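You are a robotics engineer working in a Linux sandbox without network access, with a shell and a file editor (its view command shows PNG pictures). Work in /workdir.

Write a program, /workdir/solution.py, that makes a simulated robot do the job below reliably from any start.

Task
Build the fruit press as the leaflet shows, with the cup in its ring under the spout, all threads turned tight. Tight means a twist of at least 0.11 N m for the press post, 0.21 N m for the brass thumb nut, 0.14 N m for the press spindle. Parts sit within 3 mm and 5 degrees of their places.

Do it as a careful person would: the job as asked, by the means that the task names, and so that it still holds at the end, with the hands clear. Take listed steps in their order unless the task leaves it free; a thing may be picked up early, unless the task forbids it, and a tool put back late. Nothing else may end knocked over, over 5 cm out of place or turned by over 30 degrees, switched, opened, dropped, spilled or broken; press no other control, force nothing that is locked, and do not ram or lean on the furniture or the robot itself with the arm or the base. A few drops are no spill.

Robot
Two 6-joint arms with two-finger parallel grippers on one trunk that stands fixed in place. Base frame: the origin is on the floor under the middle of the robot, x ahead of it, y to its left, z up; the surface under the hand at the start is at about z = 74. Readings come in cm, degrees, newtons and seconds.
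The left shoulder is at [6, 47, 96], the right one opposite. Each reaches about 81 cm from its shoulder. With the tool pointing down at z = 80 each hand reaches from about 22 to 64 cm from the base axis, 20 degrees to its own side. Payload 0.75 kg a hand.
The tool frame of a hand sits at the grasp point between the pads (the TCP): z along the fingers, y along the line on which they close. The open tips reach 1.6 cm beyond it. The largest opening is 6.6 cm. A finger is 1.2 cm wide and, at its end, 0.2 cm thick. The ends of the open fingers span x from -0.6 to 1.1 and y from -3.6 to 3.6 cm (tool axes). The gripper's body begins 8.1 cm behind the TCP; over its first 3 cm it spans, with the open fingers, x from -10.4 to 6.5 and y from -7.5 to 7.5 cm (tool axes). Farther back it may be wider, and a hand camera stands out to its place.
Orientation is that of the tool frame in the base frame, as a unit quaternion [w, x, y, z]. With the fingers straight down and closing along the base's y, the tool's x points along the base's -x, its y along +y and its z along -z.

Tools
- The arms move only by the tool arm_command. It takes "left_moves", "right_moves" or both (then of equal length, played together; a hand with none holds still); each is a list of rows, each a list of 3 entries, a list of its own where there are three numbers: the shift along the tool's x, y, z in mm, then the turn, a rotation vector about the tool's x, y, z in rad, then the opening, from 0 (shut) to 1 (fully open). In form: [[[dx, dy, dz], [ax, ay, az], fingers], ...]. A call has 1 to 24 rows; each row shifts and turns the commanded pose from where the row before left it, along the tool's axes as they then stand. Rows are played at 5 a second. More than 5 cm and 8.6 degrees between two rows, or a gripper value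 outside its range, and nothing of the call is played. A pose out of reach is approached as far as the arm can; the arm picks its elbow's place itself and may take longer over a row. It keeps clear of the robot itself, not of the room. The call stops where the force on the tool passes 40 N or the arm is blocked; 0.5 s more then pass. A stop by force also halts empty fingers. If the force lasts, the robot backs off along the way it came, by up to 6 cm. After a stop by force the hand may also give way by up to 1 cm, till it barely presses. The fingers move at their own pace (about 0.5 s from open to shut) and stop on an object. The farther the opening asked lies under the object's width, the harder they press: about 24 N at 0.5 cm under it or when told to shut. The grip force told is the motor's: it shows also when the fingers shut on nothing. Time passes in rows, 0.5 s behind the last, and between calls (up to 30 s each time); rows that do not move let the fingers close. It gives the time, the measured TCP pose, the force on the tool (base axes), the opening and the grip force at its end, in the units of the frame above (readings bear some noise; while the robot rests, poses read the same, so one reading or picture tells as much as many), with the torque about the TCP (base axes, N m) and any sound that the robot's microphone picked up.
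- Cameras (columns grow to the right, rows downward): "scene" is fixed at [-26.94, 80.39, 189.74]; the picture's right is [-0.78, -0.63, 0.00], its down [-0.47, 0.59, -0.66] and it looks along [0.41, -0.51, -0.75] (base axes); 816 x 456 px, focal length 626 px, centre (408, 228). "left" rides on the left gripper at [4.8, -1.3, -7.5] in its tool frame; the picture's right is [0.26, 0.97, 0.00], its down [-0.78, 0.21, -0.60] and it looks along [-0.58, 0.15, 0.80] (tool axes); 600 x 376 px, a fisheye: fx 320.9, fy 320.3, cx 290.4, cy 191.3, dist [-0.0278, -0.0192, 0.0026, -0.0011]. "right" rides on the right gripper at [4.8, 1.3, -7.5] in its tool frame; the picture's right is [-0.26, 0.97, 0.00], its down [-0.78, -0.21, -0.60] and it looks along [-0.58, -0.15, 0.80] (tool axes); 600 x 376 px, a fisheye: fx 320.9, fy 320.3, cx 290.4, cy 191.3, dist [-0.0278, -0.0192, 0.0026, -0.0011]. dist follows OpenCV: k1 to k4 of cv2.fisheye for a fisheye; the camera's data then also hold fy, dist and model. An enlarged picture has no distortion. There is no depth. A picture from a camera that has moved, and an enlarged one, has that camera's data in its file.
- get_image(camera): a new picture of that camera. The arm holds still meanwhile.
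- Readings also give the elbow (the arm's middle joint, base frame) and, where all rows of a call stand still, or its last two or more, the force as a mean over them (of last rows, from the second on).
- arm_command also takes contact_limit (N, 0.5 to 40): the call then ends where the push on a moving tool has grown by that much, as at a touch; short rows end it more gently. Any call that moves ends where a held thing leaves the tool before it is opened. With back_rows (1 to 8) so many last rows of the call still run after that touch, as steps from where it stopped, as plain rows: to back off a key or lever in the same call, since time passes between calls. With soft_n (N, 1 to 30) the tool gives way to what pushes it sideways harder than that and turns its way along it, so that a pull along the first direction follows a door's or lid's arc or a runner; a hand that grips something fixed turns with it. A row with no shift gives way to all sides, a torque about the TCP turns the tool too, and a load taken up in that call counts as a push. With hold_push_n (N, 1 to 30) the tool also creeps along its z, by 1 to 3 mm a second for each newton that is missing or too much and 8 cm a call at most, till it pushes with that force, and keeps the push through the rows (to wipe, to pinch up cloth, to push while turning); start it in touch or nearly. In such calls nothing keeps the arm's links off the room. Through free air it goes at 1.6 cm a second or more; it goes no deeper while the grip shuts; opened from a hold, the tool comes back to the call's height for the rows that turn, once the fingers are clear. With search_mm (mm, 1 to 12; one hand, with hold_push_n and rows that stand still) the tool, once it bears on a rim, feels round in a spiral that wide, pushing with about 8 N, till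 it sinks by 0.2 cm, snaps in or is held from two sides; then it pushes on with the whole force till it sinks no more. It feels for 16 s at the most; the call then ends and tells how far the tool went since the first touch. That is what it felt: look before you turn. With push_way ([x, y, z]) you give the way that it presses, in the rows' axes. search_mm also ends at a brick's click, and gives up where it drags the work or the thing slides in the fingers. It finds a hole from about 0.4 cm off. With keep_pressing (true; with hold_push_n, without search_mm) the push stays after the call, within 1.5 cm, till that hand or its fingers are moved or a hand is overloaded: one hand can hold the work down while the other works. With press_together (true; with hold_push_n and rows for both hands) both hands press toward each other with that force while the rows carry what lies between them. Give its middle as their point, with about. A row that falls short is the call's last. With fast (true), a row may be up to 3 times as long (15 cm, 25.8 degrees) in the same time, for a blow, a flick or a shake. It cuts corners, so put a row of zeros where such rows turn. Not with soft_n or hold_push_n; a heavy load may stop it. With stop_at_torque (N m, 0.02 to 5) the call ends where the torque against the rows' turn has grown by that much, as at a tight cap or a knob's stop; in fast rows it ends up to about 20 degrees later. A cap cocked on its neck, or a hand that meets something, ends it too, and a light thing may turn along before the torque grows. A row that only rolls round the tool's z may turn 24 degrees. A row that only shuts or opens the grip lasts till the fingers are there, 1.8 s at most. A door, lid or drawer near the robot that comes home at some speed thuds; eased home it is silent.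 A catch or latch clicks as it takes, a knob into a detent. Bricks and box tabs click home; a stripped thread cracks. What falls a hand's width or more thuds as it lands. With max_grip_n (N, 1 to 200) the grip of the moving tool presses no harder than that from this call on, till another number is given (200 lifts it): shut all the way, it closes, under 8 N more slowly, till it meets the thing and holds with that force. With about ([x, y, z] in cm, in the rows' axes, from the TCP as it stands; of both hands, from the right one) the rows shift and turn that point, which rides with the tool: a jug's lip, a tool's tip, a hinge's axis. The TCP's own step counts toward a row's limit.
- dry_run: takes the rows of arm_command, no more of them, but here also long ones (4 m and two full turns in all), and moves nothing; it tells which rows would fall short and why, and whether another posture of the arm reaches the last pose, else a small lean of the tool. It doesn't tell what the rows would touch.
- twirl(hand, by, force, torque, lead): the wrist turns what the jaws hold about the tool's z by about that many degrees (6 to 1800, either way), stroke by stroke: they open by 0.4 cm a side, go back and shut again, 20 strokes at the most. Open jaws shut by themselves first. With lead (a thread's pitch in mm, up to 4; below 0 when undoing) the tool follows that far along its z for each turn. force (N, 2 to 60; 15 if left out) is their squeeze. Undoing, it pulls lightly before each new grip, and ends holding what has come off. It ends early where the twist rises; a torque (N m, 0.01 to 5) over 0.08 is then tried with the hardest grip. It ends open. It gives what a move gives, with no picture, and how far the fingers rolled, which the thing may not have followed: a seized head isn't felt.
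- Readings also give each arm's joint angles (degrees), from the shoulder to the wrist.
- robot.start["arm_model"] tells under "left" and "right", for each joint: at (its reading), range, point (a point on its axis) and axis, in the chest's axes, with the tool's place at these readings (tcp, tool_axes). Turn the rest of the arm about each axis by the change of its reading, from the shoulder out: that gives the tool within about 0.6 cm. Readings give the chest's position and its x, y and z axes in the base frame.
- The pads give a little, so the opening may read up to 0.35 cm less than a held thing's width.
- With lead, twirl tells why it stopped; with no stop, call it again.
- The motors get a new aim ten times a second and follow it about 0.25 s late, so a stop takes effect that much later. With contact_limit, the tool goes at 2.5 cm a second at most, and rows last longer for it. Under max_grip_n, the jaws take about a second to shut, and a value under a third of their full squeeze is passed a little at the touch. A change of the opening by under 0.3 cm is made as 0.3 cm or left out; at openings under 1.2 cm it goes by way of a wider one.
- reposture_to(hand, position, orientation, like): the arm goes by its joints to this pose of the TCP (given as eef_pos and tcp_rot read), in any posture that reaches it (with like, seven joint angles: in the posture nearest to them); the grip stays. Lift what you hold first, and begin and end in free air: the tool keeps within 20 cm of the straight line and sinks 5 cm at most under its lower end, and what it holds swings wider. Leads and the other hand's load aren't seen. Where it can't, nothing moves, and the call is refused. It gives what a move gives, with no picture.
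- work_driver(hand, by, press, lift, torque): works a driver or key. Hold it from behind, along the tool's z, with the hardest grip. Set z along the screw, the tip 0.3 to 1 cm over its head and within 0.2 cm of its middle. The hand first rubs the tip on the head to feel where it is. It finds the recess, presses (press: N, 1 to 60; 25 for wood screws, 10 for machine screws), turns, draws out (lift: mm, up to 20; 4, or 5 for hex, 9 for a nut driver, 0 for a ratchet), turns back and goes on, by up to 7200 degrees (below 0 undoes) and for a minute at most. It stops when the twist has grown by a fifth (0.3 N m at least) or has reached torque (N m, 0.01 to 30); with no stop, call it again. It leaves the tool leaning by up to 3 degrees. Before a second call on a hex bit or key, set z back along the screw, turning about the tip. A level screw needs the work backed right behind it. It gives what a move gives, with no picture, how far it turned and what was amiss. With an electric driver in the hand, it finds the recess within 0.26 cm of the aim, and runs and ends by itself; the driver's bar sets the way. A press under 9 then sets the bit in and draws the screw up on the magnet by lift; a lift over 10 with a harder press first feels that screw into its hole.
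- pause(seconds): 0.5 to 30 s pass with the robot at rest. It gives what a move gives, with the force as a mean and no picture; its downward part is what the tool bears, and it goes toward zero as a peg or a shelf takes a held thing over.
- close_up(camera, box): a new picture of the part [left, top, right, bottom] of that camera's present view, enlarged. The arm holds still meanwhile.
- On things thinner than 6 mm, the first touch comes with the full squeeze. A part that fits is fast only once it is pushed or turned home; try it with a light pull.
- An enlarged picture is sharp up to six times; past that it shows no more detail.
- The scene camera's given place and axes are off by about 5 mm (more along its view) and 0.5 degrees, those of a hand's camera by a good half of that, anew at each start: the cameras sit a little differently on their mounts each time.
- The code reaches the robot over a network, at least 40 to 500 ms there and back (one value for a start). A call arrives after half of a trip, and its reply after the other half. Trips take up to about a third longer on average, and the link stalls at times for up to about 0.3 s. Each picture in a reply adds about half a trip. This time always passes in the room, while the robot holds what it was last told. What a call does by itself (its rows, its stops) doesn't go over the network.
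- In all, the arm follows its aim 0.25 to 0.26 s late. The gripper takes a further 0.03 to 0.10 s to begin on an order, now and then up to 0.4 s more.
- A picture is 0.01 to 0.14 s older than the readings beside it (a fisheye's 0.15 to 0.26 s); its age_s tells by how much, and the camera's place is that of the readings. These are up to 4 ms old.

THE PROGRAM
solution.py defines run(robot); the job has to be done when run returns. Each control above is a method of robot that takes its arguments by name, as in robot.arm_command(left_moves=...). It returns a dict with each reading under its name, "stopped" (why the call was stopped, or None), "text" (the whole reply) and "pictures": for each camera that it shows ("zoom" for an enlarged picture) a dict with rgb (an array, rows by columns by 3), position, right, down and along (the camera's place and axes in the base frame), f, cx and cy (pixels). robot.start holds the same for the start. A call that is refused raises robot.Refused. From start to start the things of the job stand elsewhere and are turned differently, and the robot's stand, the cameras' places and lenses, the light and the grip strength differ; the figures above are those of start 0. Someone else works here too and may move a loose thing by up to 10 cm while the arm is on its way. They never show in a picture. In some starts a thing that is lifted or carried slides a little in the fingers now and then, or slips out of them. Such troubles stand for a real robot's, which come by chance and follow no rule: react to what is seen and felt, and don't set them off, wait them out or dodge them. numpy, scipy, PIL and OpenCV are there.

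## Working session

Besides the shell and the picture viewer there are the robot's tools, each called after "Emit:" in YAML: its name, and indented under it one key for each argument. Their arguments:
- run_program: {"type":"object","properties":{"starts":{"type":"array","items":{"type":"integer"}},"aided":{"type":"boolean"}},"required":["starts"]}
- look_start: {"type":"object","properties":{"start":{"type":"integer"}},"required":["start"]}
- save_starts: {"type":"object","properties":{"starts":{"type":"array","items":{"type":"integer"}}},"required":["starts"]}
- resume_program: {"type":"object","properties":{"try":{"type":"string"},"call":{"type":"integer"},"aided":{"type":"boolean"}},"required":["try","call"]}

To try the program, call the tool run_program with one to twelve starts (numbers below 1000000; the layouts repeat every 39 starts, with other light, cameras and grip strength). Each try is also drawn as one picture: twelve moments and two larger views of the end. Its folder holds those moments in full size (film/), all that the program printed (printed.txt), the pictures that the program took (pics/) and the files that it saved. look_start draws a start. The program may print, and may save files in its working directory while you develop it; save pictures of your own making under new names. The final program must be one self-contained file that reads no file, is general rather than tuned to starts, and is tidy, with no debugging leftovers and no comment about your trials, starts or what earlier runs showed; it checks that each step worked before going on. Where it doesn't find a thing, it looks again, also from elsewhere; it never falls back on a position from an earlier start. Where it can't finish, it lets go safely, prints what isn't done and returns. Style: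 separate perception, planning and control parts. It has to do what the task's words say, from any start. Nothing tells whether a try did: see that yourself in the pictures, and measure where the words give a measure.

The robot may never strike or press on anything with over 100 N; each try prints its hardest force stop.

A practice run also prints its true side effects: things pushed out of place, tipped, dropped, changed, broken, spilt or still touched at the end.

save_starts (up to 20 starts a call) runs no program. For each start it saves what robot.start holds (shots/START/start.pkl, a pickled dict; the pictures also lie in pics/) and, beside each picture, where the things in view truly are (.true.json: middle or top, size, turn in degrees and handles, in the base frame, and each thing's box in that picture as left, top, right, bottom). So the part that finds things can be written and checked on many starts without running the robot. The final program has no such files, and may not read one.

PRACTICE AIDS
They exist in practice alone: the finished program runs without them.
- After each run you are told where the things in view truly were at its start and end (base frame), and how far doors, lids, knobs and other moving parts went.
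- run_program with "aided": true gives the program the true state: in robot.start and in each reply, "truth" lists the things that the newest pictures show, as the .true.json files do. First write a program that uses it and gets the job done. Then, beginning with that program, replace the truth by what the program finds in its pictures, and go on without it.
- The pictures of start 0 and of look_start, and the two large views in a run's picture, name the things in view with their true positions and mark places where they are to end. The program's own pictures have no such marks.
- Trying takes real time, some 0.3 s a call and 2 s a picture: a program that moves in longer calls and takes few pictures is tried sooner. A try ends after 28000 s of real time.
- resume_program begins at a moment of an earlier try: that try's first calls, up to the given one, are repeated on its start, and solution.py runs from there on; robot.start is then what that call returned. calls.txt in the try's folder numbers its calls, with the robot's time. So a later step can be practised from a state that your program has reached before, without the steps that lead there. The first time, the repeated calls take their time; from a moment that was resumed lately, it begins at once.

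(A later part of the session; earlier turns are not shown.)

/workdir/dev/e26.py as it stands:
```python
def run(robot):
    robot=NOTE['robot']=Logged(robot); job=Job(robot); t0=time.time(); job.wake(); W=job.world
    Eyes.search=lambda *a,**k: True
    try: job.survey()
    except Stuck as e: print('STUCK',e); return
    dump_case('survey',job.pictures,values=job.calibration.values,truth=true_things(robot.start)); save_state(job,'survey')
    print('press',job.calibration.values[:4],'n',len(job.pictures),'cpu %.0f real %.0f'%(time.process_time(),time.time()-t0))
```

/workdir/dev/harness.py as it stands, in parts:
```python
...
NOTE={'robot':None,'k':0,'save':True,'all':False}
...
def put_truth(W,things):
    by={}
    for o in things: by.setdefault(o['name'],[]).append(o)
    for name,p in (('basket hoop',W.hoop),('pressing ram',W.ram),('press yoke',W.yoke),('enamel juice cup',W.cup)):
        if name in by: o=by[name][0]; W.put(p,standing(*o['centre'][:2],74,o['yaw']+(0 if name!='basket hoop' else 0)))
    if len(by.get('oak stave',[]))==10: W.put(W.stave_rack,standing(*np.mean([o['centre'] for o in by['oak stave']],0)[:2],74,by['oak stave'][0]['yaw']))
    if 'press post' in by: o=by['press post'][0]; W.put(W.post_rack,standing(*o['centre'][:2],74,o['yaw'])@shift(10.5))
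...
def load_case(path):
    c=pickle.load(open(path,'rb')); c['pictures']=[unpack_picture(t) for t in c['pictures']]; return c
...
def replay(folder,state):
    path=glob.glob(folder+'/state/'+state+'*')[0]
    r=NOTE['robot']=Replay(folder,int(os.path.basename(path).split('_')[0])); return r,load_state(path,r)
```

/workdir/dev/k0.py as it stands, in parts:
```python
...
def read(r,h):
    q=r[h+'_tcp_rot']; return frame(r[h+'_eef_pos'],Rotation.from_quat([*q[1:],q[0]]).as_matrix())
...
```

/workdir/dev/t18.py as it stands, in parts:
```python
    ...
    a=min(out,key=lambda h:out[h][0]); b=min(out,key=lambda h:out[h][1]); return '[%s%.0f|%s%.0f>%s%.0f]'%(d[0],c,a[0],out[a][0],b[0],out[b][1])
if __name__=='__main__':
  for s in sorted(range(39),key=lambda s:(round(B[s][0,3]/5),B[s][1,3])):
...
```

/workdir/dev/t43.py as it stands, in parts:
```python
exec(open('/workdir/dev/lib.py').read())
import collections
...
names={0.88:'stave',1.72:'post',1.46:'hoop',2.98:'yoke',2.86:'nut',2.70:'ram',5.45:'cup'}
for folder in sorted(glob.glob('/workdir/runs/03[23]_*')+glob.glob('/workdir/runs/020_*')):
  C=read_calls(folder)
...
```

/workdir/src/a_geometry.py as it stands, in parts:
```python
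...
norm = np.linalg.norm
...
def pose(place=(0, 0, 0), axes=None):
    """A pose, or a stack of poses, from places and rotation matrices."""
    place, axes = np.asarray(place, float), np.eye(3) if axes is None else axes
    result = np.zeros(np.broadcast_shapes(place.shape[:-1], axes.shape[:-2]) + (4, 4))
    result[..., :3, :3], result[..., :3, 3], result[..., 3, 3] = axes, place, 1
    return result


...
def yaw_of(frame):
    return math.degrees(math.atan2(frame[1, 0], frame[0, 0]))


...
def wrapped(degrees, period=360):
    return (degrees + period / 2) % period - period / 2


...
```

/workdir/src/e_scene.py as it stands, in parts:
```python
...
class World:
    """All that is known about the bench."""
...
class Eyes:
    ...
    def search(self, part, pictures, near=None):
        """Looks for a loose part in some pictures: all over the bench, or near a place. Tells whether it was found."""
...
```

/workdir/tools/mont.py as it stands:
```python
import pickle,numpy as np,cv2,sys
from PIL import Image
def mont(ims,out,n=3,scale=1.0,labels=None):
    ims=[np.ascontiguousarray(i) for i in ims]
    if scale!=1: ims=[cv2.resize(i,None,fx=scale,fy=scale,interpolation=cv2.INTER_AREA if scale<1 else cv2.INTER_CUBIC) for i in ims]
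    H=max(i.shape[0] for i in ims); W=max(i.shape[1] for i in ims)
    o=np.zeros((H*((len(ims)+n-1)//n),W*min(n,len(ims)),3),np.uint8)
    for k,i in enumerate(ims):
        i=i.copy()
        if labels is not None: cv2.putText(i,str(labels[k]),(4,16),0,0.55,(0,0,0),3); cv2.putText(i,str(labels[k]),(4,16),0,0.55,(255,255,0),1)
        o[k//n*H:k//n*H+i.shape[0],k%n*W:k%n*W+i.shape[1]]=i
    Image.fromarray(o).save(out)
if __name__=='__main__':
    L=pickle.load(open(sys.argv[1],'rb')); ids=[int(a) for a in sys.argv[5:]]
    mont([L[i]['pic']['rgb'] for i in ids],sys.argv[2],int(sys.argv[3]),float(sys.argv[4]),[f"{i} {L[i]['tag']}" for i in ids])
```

Emit:
run_program:
  starts: [0,3,7,8,11,12,16,19,25,29,36,38]
  aided: true

```text
start 0: the program ran to its end; ended at 168 s after 64 calls; force stops 0; side effects: none; picture: runs/034_start0/film.png
truly, at the start (base frame, cm): oak stave middle [44.0, 48.4, 79.7], turned -76.0 degrees; oak stave middle [45.1, 44.3, 79.7], turned -76.0 degrees; oak stave middle [46.1, 40.3, 79.7], turned -76.0 degrees; oak stave middle [47.2, 36.2, 79.7], turned -76.0 degrees; oak stave middle [48.2, 32.1, 79.7], turned -76.0 degrees; oak stave middle [49.5, 49.8, 79.7], turned -76.0 degrees; oak stave middle [50.5, 45.7, 79.7], turned -76.0 degrees; oak stave middle [51.5, 41.7, 79.7], turned -76.0 degrees; oak stave middle [52.6, 37.6, 79.7], turned -76.0 degrees; oak stave middle [53.6, 33.5, 79.7], turned -76.0 degrees; basket hoop middle [51.3, -21.3, 74.8], turned 102.0 degrees; pressing ram middle [30.8, 37.5, 79.6], turned -67.0 degrees; press yoke middle [25.4, -22.2, 75.0], turned -88.0 degrees; enamel juice cup middle [33.9, 51.6, 75.7], turned -143.0 degrees; press post middle [33.6, -12.8, 83.7],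 turned -89.0 degrees; brass thumb nut middle [33.7, -17.7, 77.5], turned -89.0 degrees
truly, at the end (base frame, cm): oak stave middle [44.0, 48.4, 79.7], turned -76.0 degrees; oak stave middle [45.1, 44.3, 79.7], turned -76.0 degrees; oak stave middle [46.1, 40.3, 79.7], turned -76.0 degrees; oak stave middle [47.2, 36.2, 79.7], turned -76.0 degrees; oak stave middle [48.2, 32.1, 79.7], turned -76.0 degrees; oak stave middle [49.5, 49.8, 79.7], turned -76.0 degrees; oak stave middle [50.5, 45.7, 79.7], turned -76.0 degrees; oak stave middle [51.5, 41.7, 79.7], turned -76.0 degrees; oak stave middle [52.6, 37.6, 79.7], turned -76.0 degrees; oak stave middle [53.6, 33.5, 79.7], turned -76.0 degrees; basket hoop middle [51.3, -21.3, 74.8], turned 102.0 degrees; pressing ram middle [30.8, 37.5, 79.6], turned -67.0 degrees; press yoke middle [25.4, -22.2, 75.0], turned -88.0 degrees; enamel juice cup middle [33.9, 51.6, 75.7], turned -143.0 degrees; press post middle [33.6, -12.8, 83.7], turned -89.0 degrees; brass thumb nut middle [33.7, -17.7, 77.5], turned -89.0 degrees
press [40.98  9.89 74.   -0.04] n 10 cpu 4 real 148

start 3: the program ran to its end; ended at 124 s after 60 calls; force stops 0; side effects: none; picture: runs/034_start3/film.png
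truly, at the start (base frame, cm): oak stave middle [40.7, 37.4, 79.7], turned -96.0 degrees; oak stave middle [40.3, 33.2, 79.7], turned -96.0 degrees; oak stave middle [39.8, 29.1, 79.7], turned -96.0 degrees; oak stave middle [39.4, 24.9, 79.7], turned -96.0 degrees; oak stave middle [38.9, 20.7, 79.7], turned -96.0 degrees; oak stave middle [46.3, 36.8, 79.7], turned -96.0 degrees; oak stave middle [45.8, 32.6, 79.7], turned -96.0 degrees; oak stave middle [45.4, 28.5, 79.7], turned -96.0 degrees; oak stave middle [45.0, 24.3, 79.7], turned -96.0 degrees; oak stave middle [44.5, 20.1, 79.7], turned -96.0 degrees; basket hoop middle [52.4, -24.1, 74.8], turned -161.0 degrees; pressing ram middle [28.3, 24.1, 79.6], turned -74.0 degrees; press yoke middle [24.7, -28.8, 75.0], turned 91.0 degrees; enamel juice cup middle [63.2, 15.0, 75.7], turned 57.0 degrees; press post middle [31.0, -19.7, 83.7], turned -88.0 degrees; brass thumb nut middle [31.2, -24.6, 77.5], turned -88.0 degrees
truly, at the end (base frame, cm): oak stave middle [40.7, 37.4, 79.7], turned -96.0 degrees; oak stave middle [40.3, 33.2, 79.7], turned -96.0 degrees; oak stave middle [39.8, 29.1, 79.7], turned -96.0 degrees; oak stave middle [39.4, 24.9, 79.7], turned -96.0 degrees; oak stave middle [38.9, 20.7, 79.7], turned -96.0 degrees; oak stave middle [46.3, 36.8, 79.7], turned -96.0 degrees; oak stave middle [45.8, 32.6, 79.7], turned -96.0 degrees; oak stave middle [45.4, 28.5, 79.7], turned -96.0 degrees; oak stave middle [45.0, 24.3, 79.7], turned -96.0 degrees; oak stave middle [44.5, 20.1, 79.7], turned -96.0 degrees; basket hoop middle [52.4, -24.1, 74.8], turned -161.0 degrees; pressing ram middle [28.3, 24.1, 79.6], turned -74.0 degrees; press yoke middle [24.7, -28.8, 75.0], turned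 91.0 degrees; enamel juice cup middle [63.2, 15.0, 75.7], turned 57.0 degrees; press post middle [31.0, -19.7, 83.7], turned -88.0 degrees; brass thumb nut middle [31.2, -24.6, 77.5], turned -88.0 degrees
press [41.02 -0.49 74.   -0.5 ] n 10 cpu 4 real 127

start 7: the program ran to its end; ended at 156 s after 63 calls; force stops 0; side effects: none; picture: runs/034_start7/film.png
truly, at the start (base frame, cm): oak stave middle [38.5, 37.2, 79.7], turned -77.0 degrees; oak stave middle [39.4, 33.1, 79.7], turned -77.0 degrees; oak stave middle [40.4, 29.1, 79.7], turned -77.0 degrees; oak stave middle [41.4, 25.0, 79.7], turned -77.0 degrees; oak stave middle [42.3, 20.9, 79.7], turned -77.0 degrees; oak stave middle [43.9, 38.5, 79.7], turned -77.0 degrees; oak stave middle [44.9, 34.4, 79.7], turned -77.0 degrees; oak stave middle [45.9, 30.3, 79.7], turned -77.0 degrees; oak stave middle [46.8, 26.2, 79.7], turned -77.0 degrees; oak stave middle [47.8, 22.1, 79.7], turned -77.0 degrees; basket hoop middle [48.9, -23.2, 74.8], turned 61.0 degrees; pressing ram middle [27.1, 22.3, 79.6], turned -93.0 degrees; press yoke middle [25.0, -27.5, 75.0], turned -88.0 degrees; enamel juice cup middle [29.9, 45.4, 75.7], turned -17.0 degrees; press post middle [33.3, -17.2, 83.7], turned -93.0 degrees; brass thumb nut middle [33.0, -22.1, 77.5], turned -93.0 degrees
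truly, at the end (base frame, cm): oak stave middle [38.5, 37.2, 79.7], turned -77.0 degrees; oak stave middle [39.4, 33.1, 79.7], turned -77.0 degrees; oak stave middle [40.4, 29.1, 79.7], turned -77.0 degrees; oak stave middle [41.4, 25.0, 79.7], turned -77.0 degrees; oak stave middle [42.3, 20.9, 79.7], turned -77.0 degrees; oak stave middle [43.9, 38.5, 79.7], turned -77.0 degrees; oak stave middle [44.9, 34.4, 79.7], turned -77.0 degrees; oak stave middle [45.9, 30.3, 79.7], turned -77.0 degrees; oak stave middle [46.8, 26.2, 79.7], turned -77.0 degrees; oak stave middle [47.8, 22.1, 79.7], turned -77.0 degrees; basket hoop middle [48.9, -23.2, 74.8], turned 61.0 degrees; pressing ram middle [27.1, 22.3, 79.6], turned -93.0 degrees; press yoke middle [25.0, -27.5, 75.0], turned -88.0 degrees; enamel juice cup middle [29.9, 45.4, 75.7], turned -17.0 degrees; press post middle [33.3, -17.2, 83.7], turned -93.0 degrees; brass thumb nut middle [33.0, -22.1, 77.5], turned -93.0 degrees
press [40.91  0.21 74.    0.3 ] n 10 cpu 4 real 145

start 8: the program ran to its end; ended at 153 s after 66 calls; force stops 0; side effects: none; picture: runs/034_start8/film.png
truly, at the start (base frame, cm): oak stave middle [60.8, 41.1, 79.7], turned -105.0 degrees; oak stave middle [59.7, 37.1, 79.7], turned -105.0 degrees; oak stave middle [58.6, 33.0, 79.7], turned -105.0 degrees; oak stave middle [57.5, 29.0, 79.7], turned -105.0 degrees; oak stave middle [56.3, 24.9, 79.7], turned -105.0 degrees; oak stave middle [66.2, 39.6, 79.7], turned -105.0 degrees; oak stave middle [65.1, 35.6, 79.7], turned -105.0 degrees; oak stave middle [64.0, 31.5, 79.7], turned -105.0 degrees; oak stave middle [62.9, 27.5, 79.7], turned -105.0 degrees; oak stave middle [61.7, 23.4, 79.7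], turned -105.0 degrees; basket hoop middle [61.6, -30.9, 74.8], turned -92.0 degrees; pressing ram middle [41.3, 26.2, 79.6], turned -95.0 degrees; press yoke middle [36.6, -26.1, 75.0], turned -84.0 degrees; enamel juice cup middle [36.3, 41.1, 75.7], turned 119.0 degrees; press post middle [46.0, -13.3, 83.7], turned -91.0 degrees; brass thumb nut middle [45.9, -18.2, 77.5], turned -91.0 degrees
truly, at the end (base frame, cm): oak stave middle [60.8, 41.1, 79.7], turned -105.0 degrees; oak stave middle [59.7, 37.1, 79.7], turned -105.0 degrees; oak stave middle [58.6, 33.0, 79.7], turned -105.0 degrees; oak stave middle [57.5, 29.0, 79.7], turned -105.0 degrees; oak stave middle [56.3, 24.9, 79.7], turned -105.0 degrees; oak stave middle [66.2, 39.6, 79.7], turned -105.0 degrees; oak stave middle [65.1, 35.6, 79.7], turned -105.0 degrees; oak stave middle [64.0, 31.5, 79.7], turned -105.0 degrees; oak stave middle [62.9, 27.5, 79.7], turned -105.0 degrees; oak stave middle [61.7, 23.4, 79.7], turned -105.0 degrees; basket hoop middle [61.6, -30.9, 74.8], turned -92.0 degrees; pressing ram middle [41.3, 26.2, 79.6], turned -95.0 degrees; press yoke middle [36.6, -26.1, 75.0], turned -84.0 degrees; enamel juice cup middle [36.3, 41.1, 75.7], turned 119.0 degrees; press post middle [46.0, -13.3, 83.7], turned -91.0 degrees; brass thumb nut middle [45.9, -18.2, 77.5], turned -91.0 degrees
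press [51.31  4.82 74.   -0.08] n 10 cpu 4 real 138

start 11: the program ran to its end; ended at 146 s after 63 calls; force stops 0; side effects: none; picture: runs/034_start11/film.png
truly, at the start (base frame, cm): oak stave middle [55.1, 42.2, 79.7], turned -88.0 degrees; oak stave middle [55.3, 38.0, 79.7], turned -88.0 degrees; oak stave middle [55.4, 33.8, 79.7], turned -88.0 degrees; oak stave middle [55.5, 29.6, 79.7], turned -88.0 degrees; oak stave middle [55.7, 25.4, 79.7], turned -88.0 degrees; oak stave middle [60.7, 42.4, 79.7], turned -88.0 degrees; oak stave middle [60.9, 38.2, 79.7], turned -88.0 degrees; oak stave middle [61.0, 34.0, 79.7], turned -88.0 degrees; oak stave middle [61.1, 29.8, 79.7], turned -88.0 degrees; oak stave middle [61.3, 25.6, 79.7], turned -88.0 degrees; basket hoop middle [68.6, -26.3, 74.8], turned 105.0 degrees; pressing ram middle [43.6, 39.4, 79.6], turned -154.0 degrees; press yoke middle [38.9, -31.8, 75.0], turned -96.0 degrees; enamel juice cup middle [71.3, 30.1, 75.7], turned 21.0 degrees; press post middle [49.7, -13.9, 83.7], turned -96.0 degrees; brass thumb nut middle [49.2, -18.8, 77.5], turned -96.0 degrees
truly, at the end (base frame, cm): oak stave middle [55.1, 42.2, 79.7], turned -88.0 degrees; oak stave middle [55.3, 38.0, 79.7], turned -88.0 degrees; oak stave middle [55.4, 33.8, 79.7], turned -88.0 degrees; oak stave middle [55.5, 29.6, 79.7], turned -88.0 degrees; oak stave middle [55.7, 25.4, 79.7], turned -88.0 degrees; oak stave middle [60.7, 42.4, 79.7], turned -88.0 degrees; oak stave middle [60.9, 38.2, 79.7], turned -88.0 degrees; oak stave middle [61.0, 34.0, 79.7], turned -88.0 degrees; oak stave middle [61.1, 29.8, 79.7], turned -88.0 degrees; oak stave middle [61.3, 25.6, 79.7],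 turned -88.0 degrees; basket hoop middle [68.6, -26.3, 74.8], turned 105.0 degrees; pressing ram middle [43.6, 39.4, 79.6], turned -154.0 degrees; press yoke middle [38.9, -31.8, 75.0], turned -96.0 degrees; enamel juice cup middle [71.3, 30.1, 75.7], turned 21.0 degrees; press post middle [49.7, -13.9, 83.7], turned -96.0 degrees; brass thumb nut middle [49.2, -18.8, 77.5], turned -96.0 degrees
press [55.84  5.18 74.    0.31] n 10 cpu 4 real 134

start 12: the program ran to its end; ended at 136 s after 64 calls; force stops 0; side effects: none; picture: runs/034_start12/film.png
truly, at the start (base frame, cm): oak stave middle [50.8, 46.6, 79.7], turned -74.0 degrees; oak stave middle [52.0, 42.6, 79.7], turned -74.0 degrees; oak stave middle [53.2, 38.6, 79.7], turned -74.0 degrees; oak stave middle [54.4, 34.5, 79.7], turned -74.0 degrees; oak stave middle [55.6, 30.5, 79.7], turned -74.0 degrees; oak stave middle [56.2, 48.2, 79.7], turned -74.0 degrees; oak stave middle [57.4, 44.2, 79.7], turned -74.0 degrees; oak stave middle [58.6, 40.1, 79.7], turned -74.0 degrees; oak stave middle [59.8, 36.1, 79.7], turned -74.0 degrees; oak stave middle [60.9, 32.1, 79.7], turned -74.0 degrees; basket hoop middle [51.0, -20.3, 74.8], turned -16.0 degrees; pressing ram middle [37.9, 35.0, 79.6], turned -8.0 degrees; press yoke middle [26.8, -27.6, 75.0], turned 91.0 degrees; enamel juice cup middle [36.7, 53.7, 75.7], turned 80.0 degrees; press post middle [35.0, -8.9, 83.7], turned -88.0 degrees; brass thumb nut middle [35.1, -13.7, 77.5], turned -88.0 degrees
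truly, at the end (base frame, cm): oak stave middle [50.8, 46.6, 79.7], turned -74.0 degrees; oak stave middle [52.0, 42.6, 79.7], turned -74.0 degrees; oak stave middle [53.2, 38.6, 79.7], turned -74.0 degrees; oak stave middle [54.4, 34.5, 79.7], turned -74.0 degrees; oak stave middle [55.6, 30.5, 79.7], turned -74.0 degrees; oak stave middle [56.2, 48.2, 79.7], turned -74.0 degrees; basket hoop middle [51.0, -20.3, 74.8], turned -16.0 degrees; pressing ram middle [37.9, 35.0, 79.6], turned -8.0 degrees; press yoke middle [26.8, -27.6, 75.0], turned 91.0 degrees; enamel juice cup middle [36.7, 53.7, 75.7], turned 80.0 degrees; press post middle [35.0, -8.9, 83.7], turned -88.0 degrees; brass thumb nut middle [35.1, -13.7, 77.5], turned -88.0 degrees; press post middle [35.6, -29.8, 83.7], turned -88.0 degrees; brass thumb nut middle [35.5, -24.9, 77.5], turned -88.0 degrees; press spindle middle [43.0, -40.5, 75.0], turned -56.0 degrees
press [45.3  10.17 74.    0.5 ] n 10 cpu 4 real 133

start 16: the program ran to its end; ended at 147 s after 64 calls; force stops 0; side effects: none; picture: runs/034_start16/film.png
truly, at the start (base frame, cm): oak stave middle [54.3, 43.5, 79.7], turned -60.0 degrees; oak stave middle [56.5, 39.9, 79.7], turned -60.0 degrees; oak stave middle [58.6, 36.2, 79.7], turned -60.0 degrees; oak stave middle [60.7, 32.6, 79.7], turned -60.0 degrees; oak stave middle [62.8, 29.0, 79.7], turned -60.0 degrees; oak stave middle [59.2, 46.3, 79.7], turned -60.0 degrees; oak stave middle [61.3, 42.7, 79.7], turned -60.0 degrees; oak stave middle [63.4, 39.1, 79.7], turned -60.0 degrees; oak stave middle [65.5, 35.5, 79.7], turned -60.0 degrees; oak stave middle [67.7, 31.8, 79.7], turned -60.0 degrees; basket hoop middle [62.7, -25.3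, 74.8], turned 173.0 degrees; pressing ram middle [39.4, 36.2, 79.6], turned -171.0 degrees; press yoke middle [34.0, -23.4, 75.0], turned -96.0 degrees; enamel juice cup middle [34.8, 56.4, 75.7], turned -67.0 degrees; press post middle [47.6, -13.5, 83.7], turned -87.0 degrees; brass thumb nut middle [47.9, -18.4, 77.5], turned -87.0 degrees
truly, at the end (base frame, cm): oak stave middle [54.3, 43.5, 79.7], turned -60.0 degrees; oak stave middle [56.5, 39.9, 79.7], turned -60.0 degrees; oak stave middle [58.6, 36.2, 79.7], turned -60.0 degrees; oak stave middle [60.7, 32.6, 79.7], turned -60.0 degrees; oak stave middle [62.8, 29.0, 79.7], turned -60.0 degrees; oak stave middle [59.2, 46.3, 79.7], turned -60.0 degrees; oak stave middle [61.3, 42.7, 79.7], turned -60.0 degrees; oak stave middle [63.4, 39.1, 79.7], turned -60.0 degrees; oak stave middle [65.5, 35.5, 79.7], turned -60.0 degrees; oak stave middle [67.7, 31.8, 79.7], turned -60.0 degrees; basket hoop middle [62.7, -25.3, 74.8], turned 173.0 degrees; pressing ram middle [39.4, 36.2, 79.6], turned -171.0 degrees; press yoke middle [34.0, -23.4, 75.0], turned -96.0 degrees; enamel juice cup middle [34.8, 56.4, 75.7], turned -67.0 degrees; press post middle [47.6, -13.5, 83.7], turned -87.0 degrees; brass thumb nut middle [47.9, -18.4, 77.5], turned -87.0 degrees
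press [50.31  9.91 74.    0.13] n 10 cpu 4 real 136

start 19: the program ran to its end; ended at 145 s after 64 calls; force stops 0; side effects: none; picture: runs/034_start19/film.png
truly, at the start (base frame, cm): oak stave middle [57.6, 30.8, 79.7], turned -89.0 degrees; oak stave middle [57.7, 26.6, 79.7], turned -89.0 degrees; oak stave middle [57.8, 22.4, 79.7], turned -89.0 degrees; oak stave middle [57.9, 18.2, 79.7], turned -89.0 degrees; oak stave middle [58.0, 14.0, 79.7], turned -89.0 degrees; oak stave middle [63.2, 30.9, 79.7], turned -89.0 degrees; oak stave middle [63.3, 26.7, 79.7], turned -89.0 degrees; oak stave middle [63.4, 22.5, 79.7], turned -89.0 degrees; oak stave middle [63.5, 18.3, 79.7], turned -89.0 degrees; oak stave middle [63.6, 14.1, 79.7], turned -89.0 degrees; basket hoop middle [60.6, -27.3, 74.8], turned 92.0 degrees; pressing ram middle [36.5, 21.4, 79.6], turned -88.0 degrees; press yoke middle [34.5, -48.9, 75.0], turned 77.0 degrees; enamel juice cup middle [39.4, 39.0, 75.7], turned -65.0 degrees; press post middle [44.2, -24.5, 83.7], turned -89.0 degrees; brass thumb nut middle [44.2, -29.4, 77.5], turned -89.0 degrees
truly, at the end (base frame, cm): oak stave middle [57.6, 30.8, 79.7], turned -89.0 degrees; oak stave middle [57.7, 26.6, 79.7], turned -89.0 degrees; oak stave middle [57.8, 22.4, 79.7], turned -89.0 degrees; oak stave middle [57.9, 18.2, 79.7], turned -89.0 degrees; oak stave middle [58.0, 14.0, 79.7], turned -89.0 degrees; oak stave middle [63.2, 30.9, 79.7], turned -89.0 degrees; oak stave middle [63.4, 22.5, 79.7], turned -89.0 degrees; basket hoop middle [60.6, -27.3, 74.8], turned 92.0 degrees; pressing ram middle [36.5, 21.4, 79.6], turned -88.0 degrees; press yoke middle [34.5, -48.9, 75.0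], turned 77.0 degrees; enamel juice cup middle [39.4, 39.0, 75.7], turned -65.0 degrees; press post middle [44.2, -24.5, 83.7], turned -89.0 degrees; brass thumb nut middle [44.2, -29.4, 77.5], turned -89.0 degrees; press post middle [44.5, -45.4, 83.7], turned -89.0 degrees; brass thumb nut middle [44.5, -40.5, 77.5], turned -89.0 degrees; press spindle middle [64.9, -45.7, 75.0], turned -93.0 degrees
press [50.69 -5.21 74.   -0.2 ] n 10 cpu 4 real 136

start 25: the program ran to its end; ended at 131 s after 59 calls; force stops 0; side effects: none; picture: runs/034_start25/film.png
truly, at the start (base frame, cm): oak stave middle [60.8, 45.8, 79.7], turned -125.0 degrees; oak stave middle [58.4, 42.3, 79.7], turned -125.0 degrees; oak stave middle [56.0, 38.8, 79.7], turned -125.0 degrees; oak stave middle [53.6, 35.4, 79.7], turned -125.0 degrees; oak stave middle [51.2, 31.9, 79.7], turned -125.0 degrees; oak stave middle [65.4, 42.6, 79.7], turned -125.0 degrees; oak stave middle [63.0, 39.1, 79.7], turned -125.0 degrees; oak stave middle [60.6, 35.7, 79.7], turned -125.0 degrees; oak stave middle [58.2, 32.2, 79.7], turned -125.0 degrees; oak stave middle [55.8, 28.7, 79.7], turned -125.0 degrees; basket hoop middle [58.0, -14.0, 74.8], turned 17.0 degrees; pressing ram middle [32.9, 46.5, 79.6], turned -103.0 degrees; press yoke middle [32.6, -21.9, 75.0], turned -89.0 degrees; enamel juice cup middle [56.6, 55.7, 75.7], turned 153.0 degrees; press post middle [38.8, -9.9, 83.7], turned -89.0 degrees; brass thumb nut middle [38.9, -14.8, 77.5], turned -89.0 degrees
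truly, at the end (base frame, cm): oak stave middle [60.8, 45.8, 79.7], turned -125.0 degrees; oak stave middle [58.4, 42.3, 79.7], turned -125.0 degrees; oak stave middle [56.0, 38.8, 79.7], turned -125.0 degrees; oak stave middle [53.6, 35.4, 79.7], turned -125.0 degrees; oak stave middle [51.2, 31.9, 79.7], turned -125.0 degrees; oak stave middle [65.4, 42.6, 79.7], turned -125.0 degrees; oak stave middle [63.0, 39.1, 79.7], turned -125.0 degrees; oak stave middle [60.6, 35.7, 79.7], turned -125.0 degrees; oak stave middle [58.2, 32.2, 79.7], turned -125.0 degrees; oak stave middle [55.8, 28.7, 79.7], turned -125.0 degrees; basket hoop middle [58.0, -14.0, 74.8], turned 17.0 degrees; pressing ram middle [32.9, 46.5, 79.6], turned -103.0 degrees; press yoke middle [32.6, -21.9, 75.0], turned -89.0 degrees; enamel juice cup middle [56.6, 55.7, 75.7], turned 153.0 degrees; press post middle [38.8, -9.9, 83.7], turned -89.0 degrees; brass thumb nut middle [38.9, -14.8, 77.5], turned -89.0 degrees
press [46.03 10.25 74.   -0.01] n 10 cpu 4 real 126

start 29: the program ran to its end; ended at 133 s after 61 calls; force stops 0; side effects: none; picture: runs/034_start29/film.png
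truly, at the start (base frame, cm): oak stave middle [49.6, 48.1, 79.7], turned -87.0 degrees; oak stave middle [49.8, 43.9, 79.7], turned -87.0 degrees; oak stave middle [50.1, 39.7, 79.7], turned -87.0 degrees; oak stave middle [50.4, 35.5, 79.7], turned -87.0 degrees; oak stave middle [50.6, 31.3, 79.7], turned -87.0 degrees; oak stave middle [55.2, 48.4, 79.7], turned -87.0 degrees; oak stave middle [55.4, 44.2, 79.7], turned -87.0 degrees; oak stave middle [55.7, 40.0, 79.7], turned -87.0 degrees; oak stave middle [55.9, 35.8, 79.7], turned -87.0 degrees; oak stave middle [56.2, 31.6, 79.7], turned -87.0 degrees; basket hoop middle [57.6, -17.7, 74.8], turned 11.0 degrees; pressing ram middle [34.5, 34.4, 79.6], turned -59.0 degrees; press yoke middle [29.6, -24.0, 75.0], turned -85.0 degrees; enamel juice cup middle [40.5, 49.3, 75.7], turned 94.0 degrees; press post middle [38.0, -7.7, 83.7], turned -85.0 degrees; brass thumb nut middle [38.4, -12.5, 77.5], turned -85.0 degrees
truly, at the end (base frame, cm): oak stave middle [49.6, 48.1, 79.7], turned -87.0 degrees; oak stave middle [49.8, 43.9, 79.7], turned -87.0 degrees; oak stave middle [50.1, 39.7, 79.7], turned -87.0 degrees; oak stave middle [50.4, 35.5, 79.7], turned -87.0 degrees; oak stave middle [50.6, 31.3, 79.7], turned -87.0 degrees; oak stave middle [55.2, 48.4, 79.7], turned -87.0 degrees; oak stave middle [55.4, 44.2, 79.7], turned -87.0 degrees; oak stave middle [55.7, 40.0, 79.7], turned -87.0 degrees; oak stave middle [55.9, 35.8, 79.7], turned -87.0 degrees; oak stave middle [56.2, 31.6, 79.7], turned -87.0 degrees; basket hoop middle [57.6, -17.7, 74.8], turned 11.0 degrees; pressing ram middle [34.5, 34.4, 79.6], turned -59.0 degrees; press yoke middle [29.6, -24.0, 75.0], turned -85.0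 degrees; enamel juice cup middle [40.5, 49.3, 75.7], turned 94.0 degrees; press post middle [38.0, -7.7, 83.7], turned -85.0 degrees; brass thumb nut middle [38.4, -12.5, 77.5], turned -85.0 degrees
press [45.68  9.78 74.   -0.21] n 10 cpu 4 real 132

start 36: the program ran to its end; ended at 130 s after 60 calls; force stops 0; side effects: none; picture: runs/034_start36/film.png
truly, at the start (base frame, cm): oak stave middle [35.0, 41.0, 79.7], turned -91.0 degrees; oak stave middle [35.0, 36.8, 79.7], turned -91.0 degrees; oak stave middle [34.9, 32.6, 79.7], turned -91.0 degrees; oak stave middle [34.8, 28.4, 79.7], turned -91.0 degrees; oak stave middle [34.7, 24.2, 79.7], turned -91.0 degrees; oak stave middle [40.6, 40.9, 79.7], turned -91.0 degrees; oak stave middle [40.6, 36.7, 79.7], turned -91.0 degrees; oak stave middle [40.5, 32.5, 79.7], turned -91.0 degrees; oak stave middle [40.4, 28.3, 79.7], turned -91.0 degrees; oak stave middle [40.3, 24.1, 79.7], turned -91.0 degrees; basket hoop middle [51.8, -29.4, 74.8], turned 164.0 degrees; pressing ram middle [62.9, 10.0, 79.6], turned 149.0 degrees; press yoke middle [23.5, -23.2, 75.0], turned -89.0 degrees; enamel juice cup middle [25.0, 37.2, 75.7], turned -167.0 degrees; press post middle [37.1, -13.0, 83.7], turned -95.0 degrees; brass thumb nut middle [36.7, -17.9, 77.5], turned -95.0 degrees
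truly, at the end (base frame, cm): oak stave middle [35.0, 41.0, 79.7], turned -91.0 degrees; oak stave middle [35.0, 36.8, 79.7], turned -91.0 degrees; oak stave middle [34.9, 32.6, 79.7], turned -91.0 degrees; oak stave middle [34.8, 28.4, 79.7], turned -91.0 degrees; oak stave middle [34.7, 24.2, 79.7], turned -91.0 degrees; oak stave middle [40.6, 40.9, 79.7], turned -91.0 degrees; oak stave middle [40.6, 36.7, 79.7], turned -91.0 degrees; oak stave middle [40.5, 32.5, 79.7], turned -91.0 degrees; oak stave middle [40.4, 28.3, 79.7], turned -91.0 degrees; oak stave middle [40.3, 24.1, 79.7], turned -91.0 degrees; basket hoop middle [51.8, -29.4, 74.8], turned 164.0 degrees; pressing ram middle [62.9, 10.0, 79.6], turned 149.0 degrees; press yoke middle [23.5, -23.2, 75.0], turned -89.0 degrees; enamel juice cup middle [25.0, 37.2, 75.7], turned -167.0 degrees; press post middle [37.1, -13.0, 83.7], turned -95.0 degrees; brass thumb nut middle [36.7, -17.9, 77.5], turned -95.0 degrees
press [40.84  5.04 74.   -0.04] n 10 cpu 4 real 123

start 38: the program ran to its end; ended at 141 s after 62 calls; force stops 0; side effects: none; picture: runs/034_start38/film.png
truly, at the start (base frame, cm): oak stave middle [54.9, 55.0, 79.7], turned -93.0 degrees; oak stave middle [54.7, 50.8, 79.7], turned -93.0 degrees; oak stave middle [54.5, 46.6, 79.7], turned -93.0 degrees; oak stave middle [54.3, 42.4, 79.7], turned -93.0 degrees; oak stave middle [54.1, 38.2, 79.7], turned -93.0 degrees; oak stave middle [60.5, 54.7, 79.7], turned -93.0 degrees; oak stave middle [60.3, 50.5, 79.7], turned -93.0 degrees; oak stave middle [60.1, 46.3, 79.7], turned -93.0 degrees; oak stave middle [59.9, 42.1, 79.7], turned -93.0 degrees; oak stave middle [59.7, 37.9, 79.7],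 turned -93.0 degrees; basket hoop middle [65.1, -12.9, 74.8], turned -24.0 degrees; pressing ram middle [42.8, 36.3, 79.6], turned 170.0 degrees; press yoke middle [39.2, -15.0, 75.0], turned 92.0 degrees; enamel juice cup middle [73.0, 20.5, 75.7], turned -40.0 degrees; press post middle [47.7, -4.2, 83.7], turned -91.0 degrees; brass thumb nut middle [47.7, -9.1, 77.5], turned -91.0 degrees
truly, at the end (base frame, cm): oak stave middle [54.9, 55.0, 79.7], turned -93.0 degrees; oak stave middle [54.7, 50.8, 79.7], turned -93.0 degrees; oak stave middle [54.5, 46.6, 79.7], turned -93.0 degrees; oak stave middle [54.3, 42.4, 79.7], turned -93.0 degrees; oak stave middle [54.1, 38.2, 79.7], turned -93.0 degrees; oak stave middle [60.5, 54.7, 79.7], turned -93.0 degrees; oak stave middle [60.3, 50.5, 79.7], turned -93.0 degrees; oak stave middle [60.1, 46.3, 79.7], turned -93.0 degrees; oak stave middle [59.9, 42.1, 79.7], turned -93.0 degrees; oak stave middle [59.7, 37.9, 79.7], turned -93.0 degrees; basket hoop middle [65.1, -12.9, 74.8], turned -24.0 degrees; pressing ram middle [42.8, 36.3, 79.6], turned 170.0 degrees; press yoke middle [39.2, -15.0, 75.0], turned 92.0 degrees; enamel juice cup middle [73.0, 20.5, 75.7], turned -40.0 degrees; press post middle [47.7, -4.2, 83.7], turned -91.0 degrees; brass thumb nut middle [47.7, -9.1, 77.5], turned -91.0 degrees
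press [56.33 14.97 74.   -0.21] n 10 cpu 4 real 127
```

```bash
head -40 /tmp/top.log
```

```text
21:59:14
  PID USER      PR  NI    VIRT    RES    SHR S  %CPU  %MEM     TIME+ COMMAND
  427 root      20   0   36000  19492   5564 S   5.0   0.5   1:45.43 python3.13
    1 root      10 -10   66728  14508   9976 S   0.0   0.4   0:54.51 process_a+
    2 root      20   0       0      0      0 S   0.0   0.0   0:00.00 kthreadd
    3 root      20   0       0      0      0 S   0.0   0.0   0:00.00 pool_work+
    4 root       0 -20       0      0      0 I   0.0   0.0   0:00.00 kworker/R+
    5 root       0 -20       0      0      0 I   0.0   0.0   0:00.00 kworker/R+
    6 root       0 -20       0      0      0 I   0.0   0.0   0:00.00 kworker/R+
21:59:34
  PID USER      PR  NI    VIRT    RES    SHR S  %CPU  %MEM     TIME+ COMMAND
  427 root      20   0   36000  19492   5564 S   5.0   0.5   1:45.55 python3.13
 3992 root      20   0       0      0      0 I   5.0   0.0   0:24.53 kdamond.0
    1 root      10 -10   65904  13768   9976 S   0.0   0.3   0:54.55 process_a+
    2 root      20   0       0      0      0 S   0.0   0.0   0:00.00 kthreadd
    3 root      20   0       0      0      0 S   0.0   0.0   0:00.00 pool_work+
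    4 root       0 -20       0      0      0 I   0.0   0.0   0:00.00 kworker/R+
    5 root       0 -20       0      0      0 I   0.0   0.0   0:00.00 kworker/R+
21:59:54
  PID USER      PR  NI    VIRT    RES    SHR S  %CPU  %MEM     TIME+ COMMAND
    1 root      10 -10   65908  13772   9976 S   0.0   0.3   0:54.58 process_a+
    2 root      20   0       0      0      0 S   0.0   0.0   0:00.00 kthreadd
    3 root      20   0       0      0      0 S   0.0   0.0   0:00.00 pool_work+
    4 root       0 -20       0      0      0 I   0.0   0.0   0:00.00 kworker/R+
    5 root       0 -20       0      0      0 I   0.0   0.0   0:00.00 kworker/R+
    6 root       0 -20       0      0      0 I   0.0   0.0   0:00.00 kworker/R+
    7 root       0 -20       0      0      0 I   0.0   0.0   0:00.00 kworker/R+
22:00:14
  PID USER      PR  NI    VIRT    RES    SHR S  %CPU  %MEM     TIME+ COMMAND
 6389 agent     20   0  416780 101016  41920 S  59.5   2.5   0:00.69 python3.13
    1 root      10 -10   71584  18164   9976 S   0.0   0.4   0:54.68 process_a+
    2 root      20   0       0      0      0 S   0.0   0.0   0:00.00 kthreadd
    3 root      20   0       0      0      0 S   0.0   0.0   0:00.00 pool_work+
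    4 root       0 -20       0      0      0 I   0.0   0.0   0:00.00 kworker/R+
    5 root       0 -20       0      0      0 I   0.0   0.0   0:00.00 kworker/R+
    6 root       0 -20       0      0      0 I   0.0   0.0   0:00.00 kworker/R+
22:00:35
  PID USER      PR  NI    VIRT    RES    SHR S  %CPU  %MEM     TIME+ COMMAND
 6410 agent     20   0  273804  48464  20320 R  54.6   1.2   0:00.11 python3.13
 6402 agent     20   0   19632  15836   8776 S   9.9   0.4   0:00.02 python3.13
```

```bash
cd /workdir
cat > dev/t44.py <<'E'
exec(open('/workdir/dev/lib.py').read())
NOTE['save']=False
def survey_case(folder):
    r,job=replay(folder,''); c=load_case(glob.glob(folder+'/cases/*survey*')[0])
    for p in c['pictures']: p.loads=[]
    return job,c
if __name__=='__main__' and len(sys.argv)>1:
  for folder in sorted(sum((glob.glob('/workdir/runs/'+a) for a in sys.argv[1:]),[])):
    job,c=survey_case(folder); W=job.world; t=time.process_time(); sup={}
    def note(*w,**k):
        if w[0]=='search': sup[w[1]]=k['support'] or 0
    job.eyes.find_all(c['pictures']) if hasattr(Eyes,'find_all') else [job.eyes.search(p,c['pictures']) for p in W.loose]
    T=World(job.calibration); put_truth(T,c['truth']); out=[]
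    for p,q in zip(W.loose,T.loose):
        s='%s %.2f'%(p.name[:6],sup.get(p.name,-1))
        if p.pose is None: s+=' NONE'
        elif q.pose is not None:
            e=norm((p.pose-q.pose)[:3,3]); a=abs(wrapped(yaw_of(p.pose)-yaw_of(q.pose),p.shape.period)) if p.shape.period else 0
            s+=' e%.1f'%e+(' BAD' if e>0.7 or a>4 else '')
        else: s+=' @%.0f,%.0f'%tuple(p.pose[:2,3])
        out.append(s)
    print(folder[-11:],'%.0fs'%(time.process_time()-t),' | '.join(out),flush=True)
    pickle.dump({p.name:p.pose for p in W.loose},open(folder+'/found.pkl','wb'))
E
export OMP_NUM_THREADS=1 OPENBLAS_NUM_THREADS=1; python dev/t44.py '034_start[0378]' '034_start1[12]' > /tmp/a.log & python dev/t44.py '034_start1[69]' '034_start2[59]' '034_start3[68]' > /tmp/b.log; wait; cat /tmp/a.log /tmp/b.log
```

```text
/034_start0 22s stave  0.62 e0.1 | post r 0.79 e0.2 | hoop 0.54 e0.2 | ram 0.58 e0.1 | yoke 0.72 e0.2 | cup 0.56 e0.4 | leafle 0.92 @65,-10 | spindl 0.52 @50,-2
034_start11 22s stave  0.63 e0.4 | post r 0.68 e0.2 | hoop 0.51 e0.2 | ram 0.61 e0.4 | yoke 0.45 NONE | cup 0.53 e0.2 | leafle 0.26 NONE | spindl 0.45 NONE
034_start12 21s stave  0.55 e1.0 BAD | post r 0.60 e0.6 | hoop 0.52 e0.6 | ram 0.43 NONE | yoke 0.59 e0.6 | cup 0.57 e1.4 BAD | leafle 0.73 @64,-19 | spindl 0.61 @47,-40
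/034_start3 19s stave  0.58 e0.4 | post r 0.65 e0.6 | hoop 0.49 NONE | ram 0.67 e0.4 | yoke 0.60 e0.5 | cup 0.51 e0.7 BAD | leafle 0.38 NONE | spindl 0.43 NONE
/034_start7 21s stave  0.71 e0.4 | post r 0.61 e0.2 | hoop 0.47 NONE | ram 0.56 e0.3 | yoke 0.63 e0.2 | cup 0.64 e0.4 | leafle 0.86 @64,-26 | spindl 0.47 NONE
/034_start8 21s stave  0.68 e0.4 | post r 0.74 e0.4 | hoop 0.43 NONE | ram 0.73 e0.5 | yoke 0.73 e0.3 | cup 0.60 e0.4 | leafle 0.38 NONE | spindl 0.50 @46,-50
034_start16 21s stave  0.72 e0.7 BAD | post r 0.68 e0.6 | hoop 0.52 e0.6 | ram 0.63 e0.8 BAD | yoke 0.70 e0.7 BAD | cup 0.50 NONE | leafle 0.97 @73,-16 | spindl 0.67 @48,-24
034_start19 22s stave  0.69 e0.2 | post r 0.62 e0.6 | hoop 0.55 e0.4 | ram 0.71 e0.2 | yoke 0.64 e0.6 | cup 0.74 e0.3 | leafle 0.77 @75,-24 | spindl 0.49 NONE
034_start25 21s stave  0.76 e0.3 | post r 0.76 e0.3 | hoop 0.67 e0.3 | ram 0.66 e0.3 | yoke 0.79 e0.2 | cup 0.64 e0.2 | leafle 0.20 NONE | spindl 0.50 NONE
034_start29 20s stave  0.46 NONE | post r 0.52 e0.5 | hoop 0.48 NONE | ram 0.49 NONE | yoke 0.52 e0.7 | cup 0.55 e0.3 | leafle 0.85 @71,-16 | spindl 0.55 @20,2
034_start36 20s stave  0.69 e0.2 | post r 0.65 e0.1 | hoop 0.64 e0.2 | ram 0.69 e0.2 | yoke 0.68 e0.3 | cup 0.56 e0.2 | leafle 0.86 @65,-25 | spindl 0.52 @32,-43
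034_start38 19s stave  0.68 e0.4 | post r 0.63 e0.3 | hoop 0.61 e0.3 | ram 0.66 e0.3 | yoke 0.69 e0.3 | cup 0.61 e0.4 | leafle 0.76 @82,-5 | spindl 0.46 NONE
```

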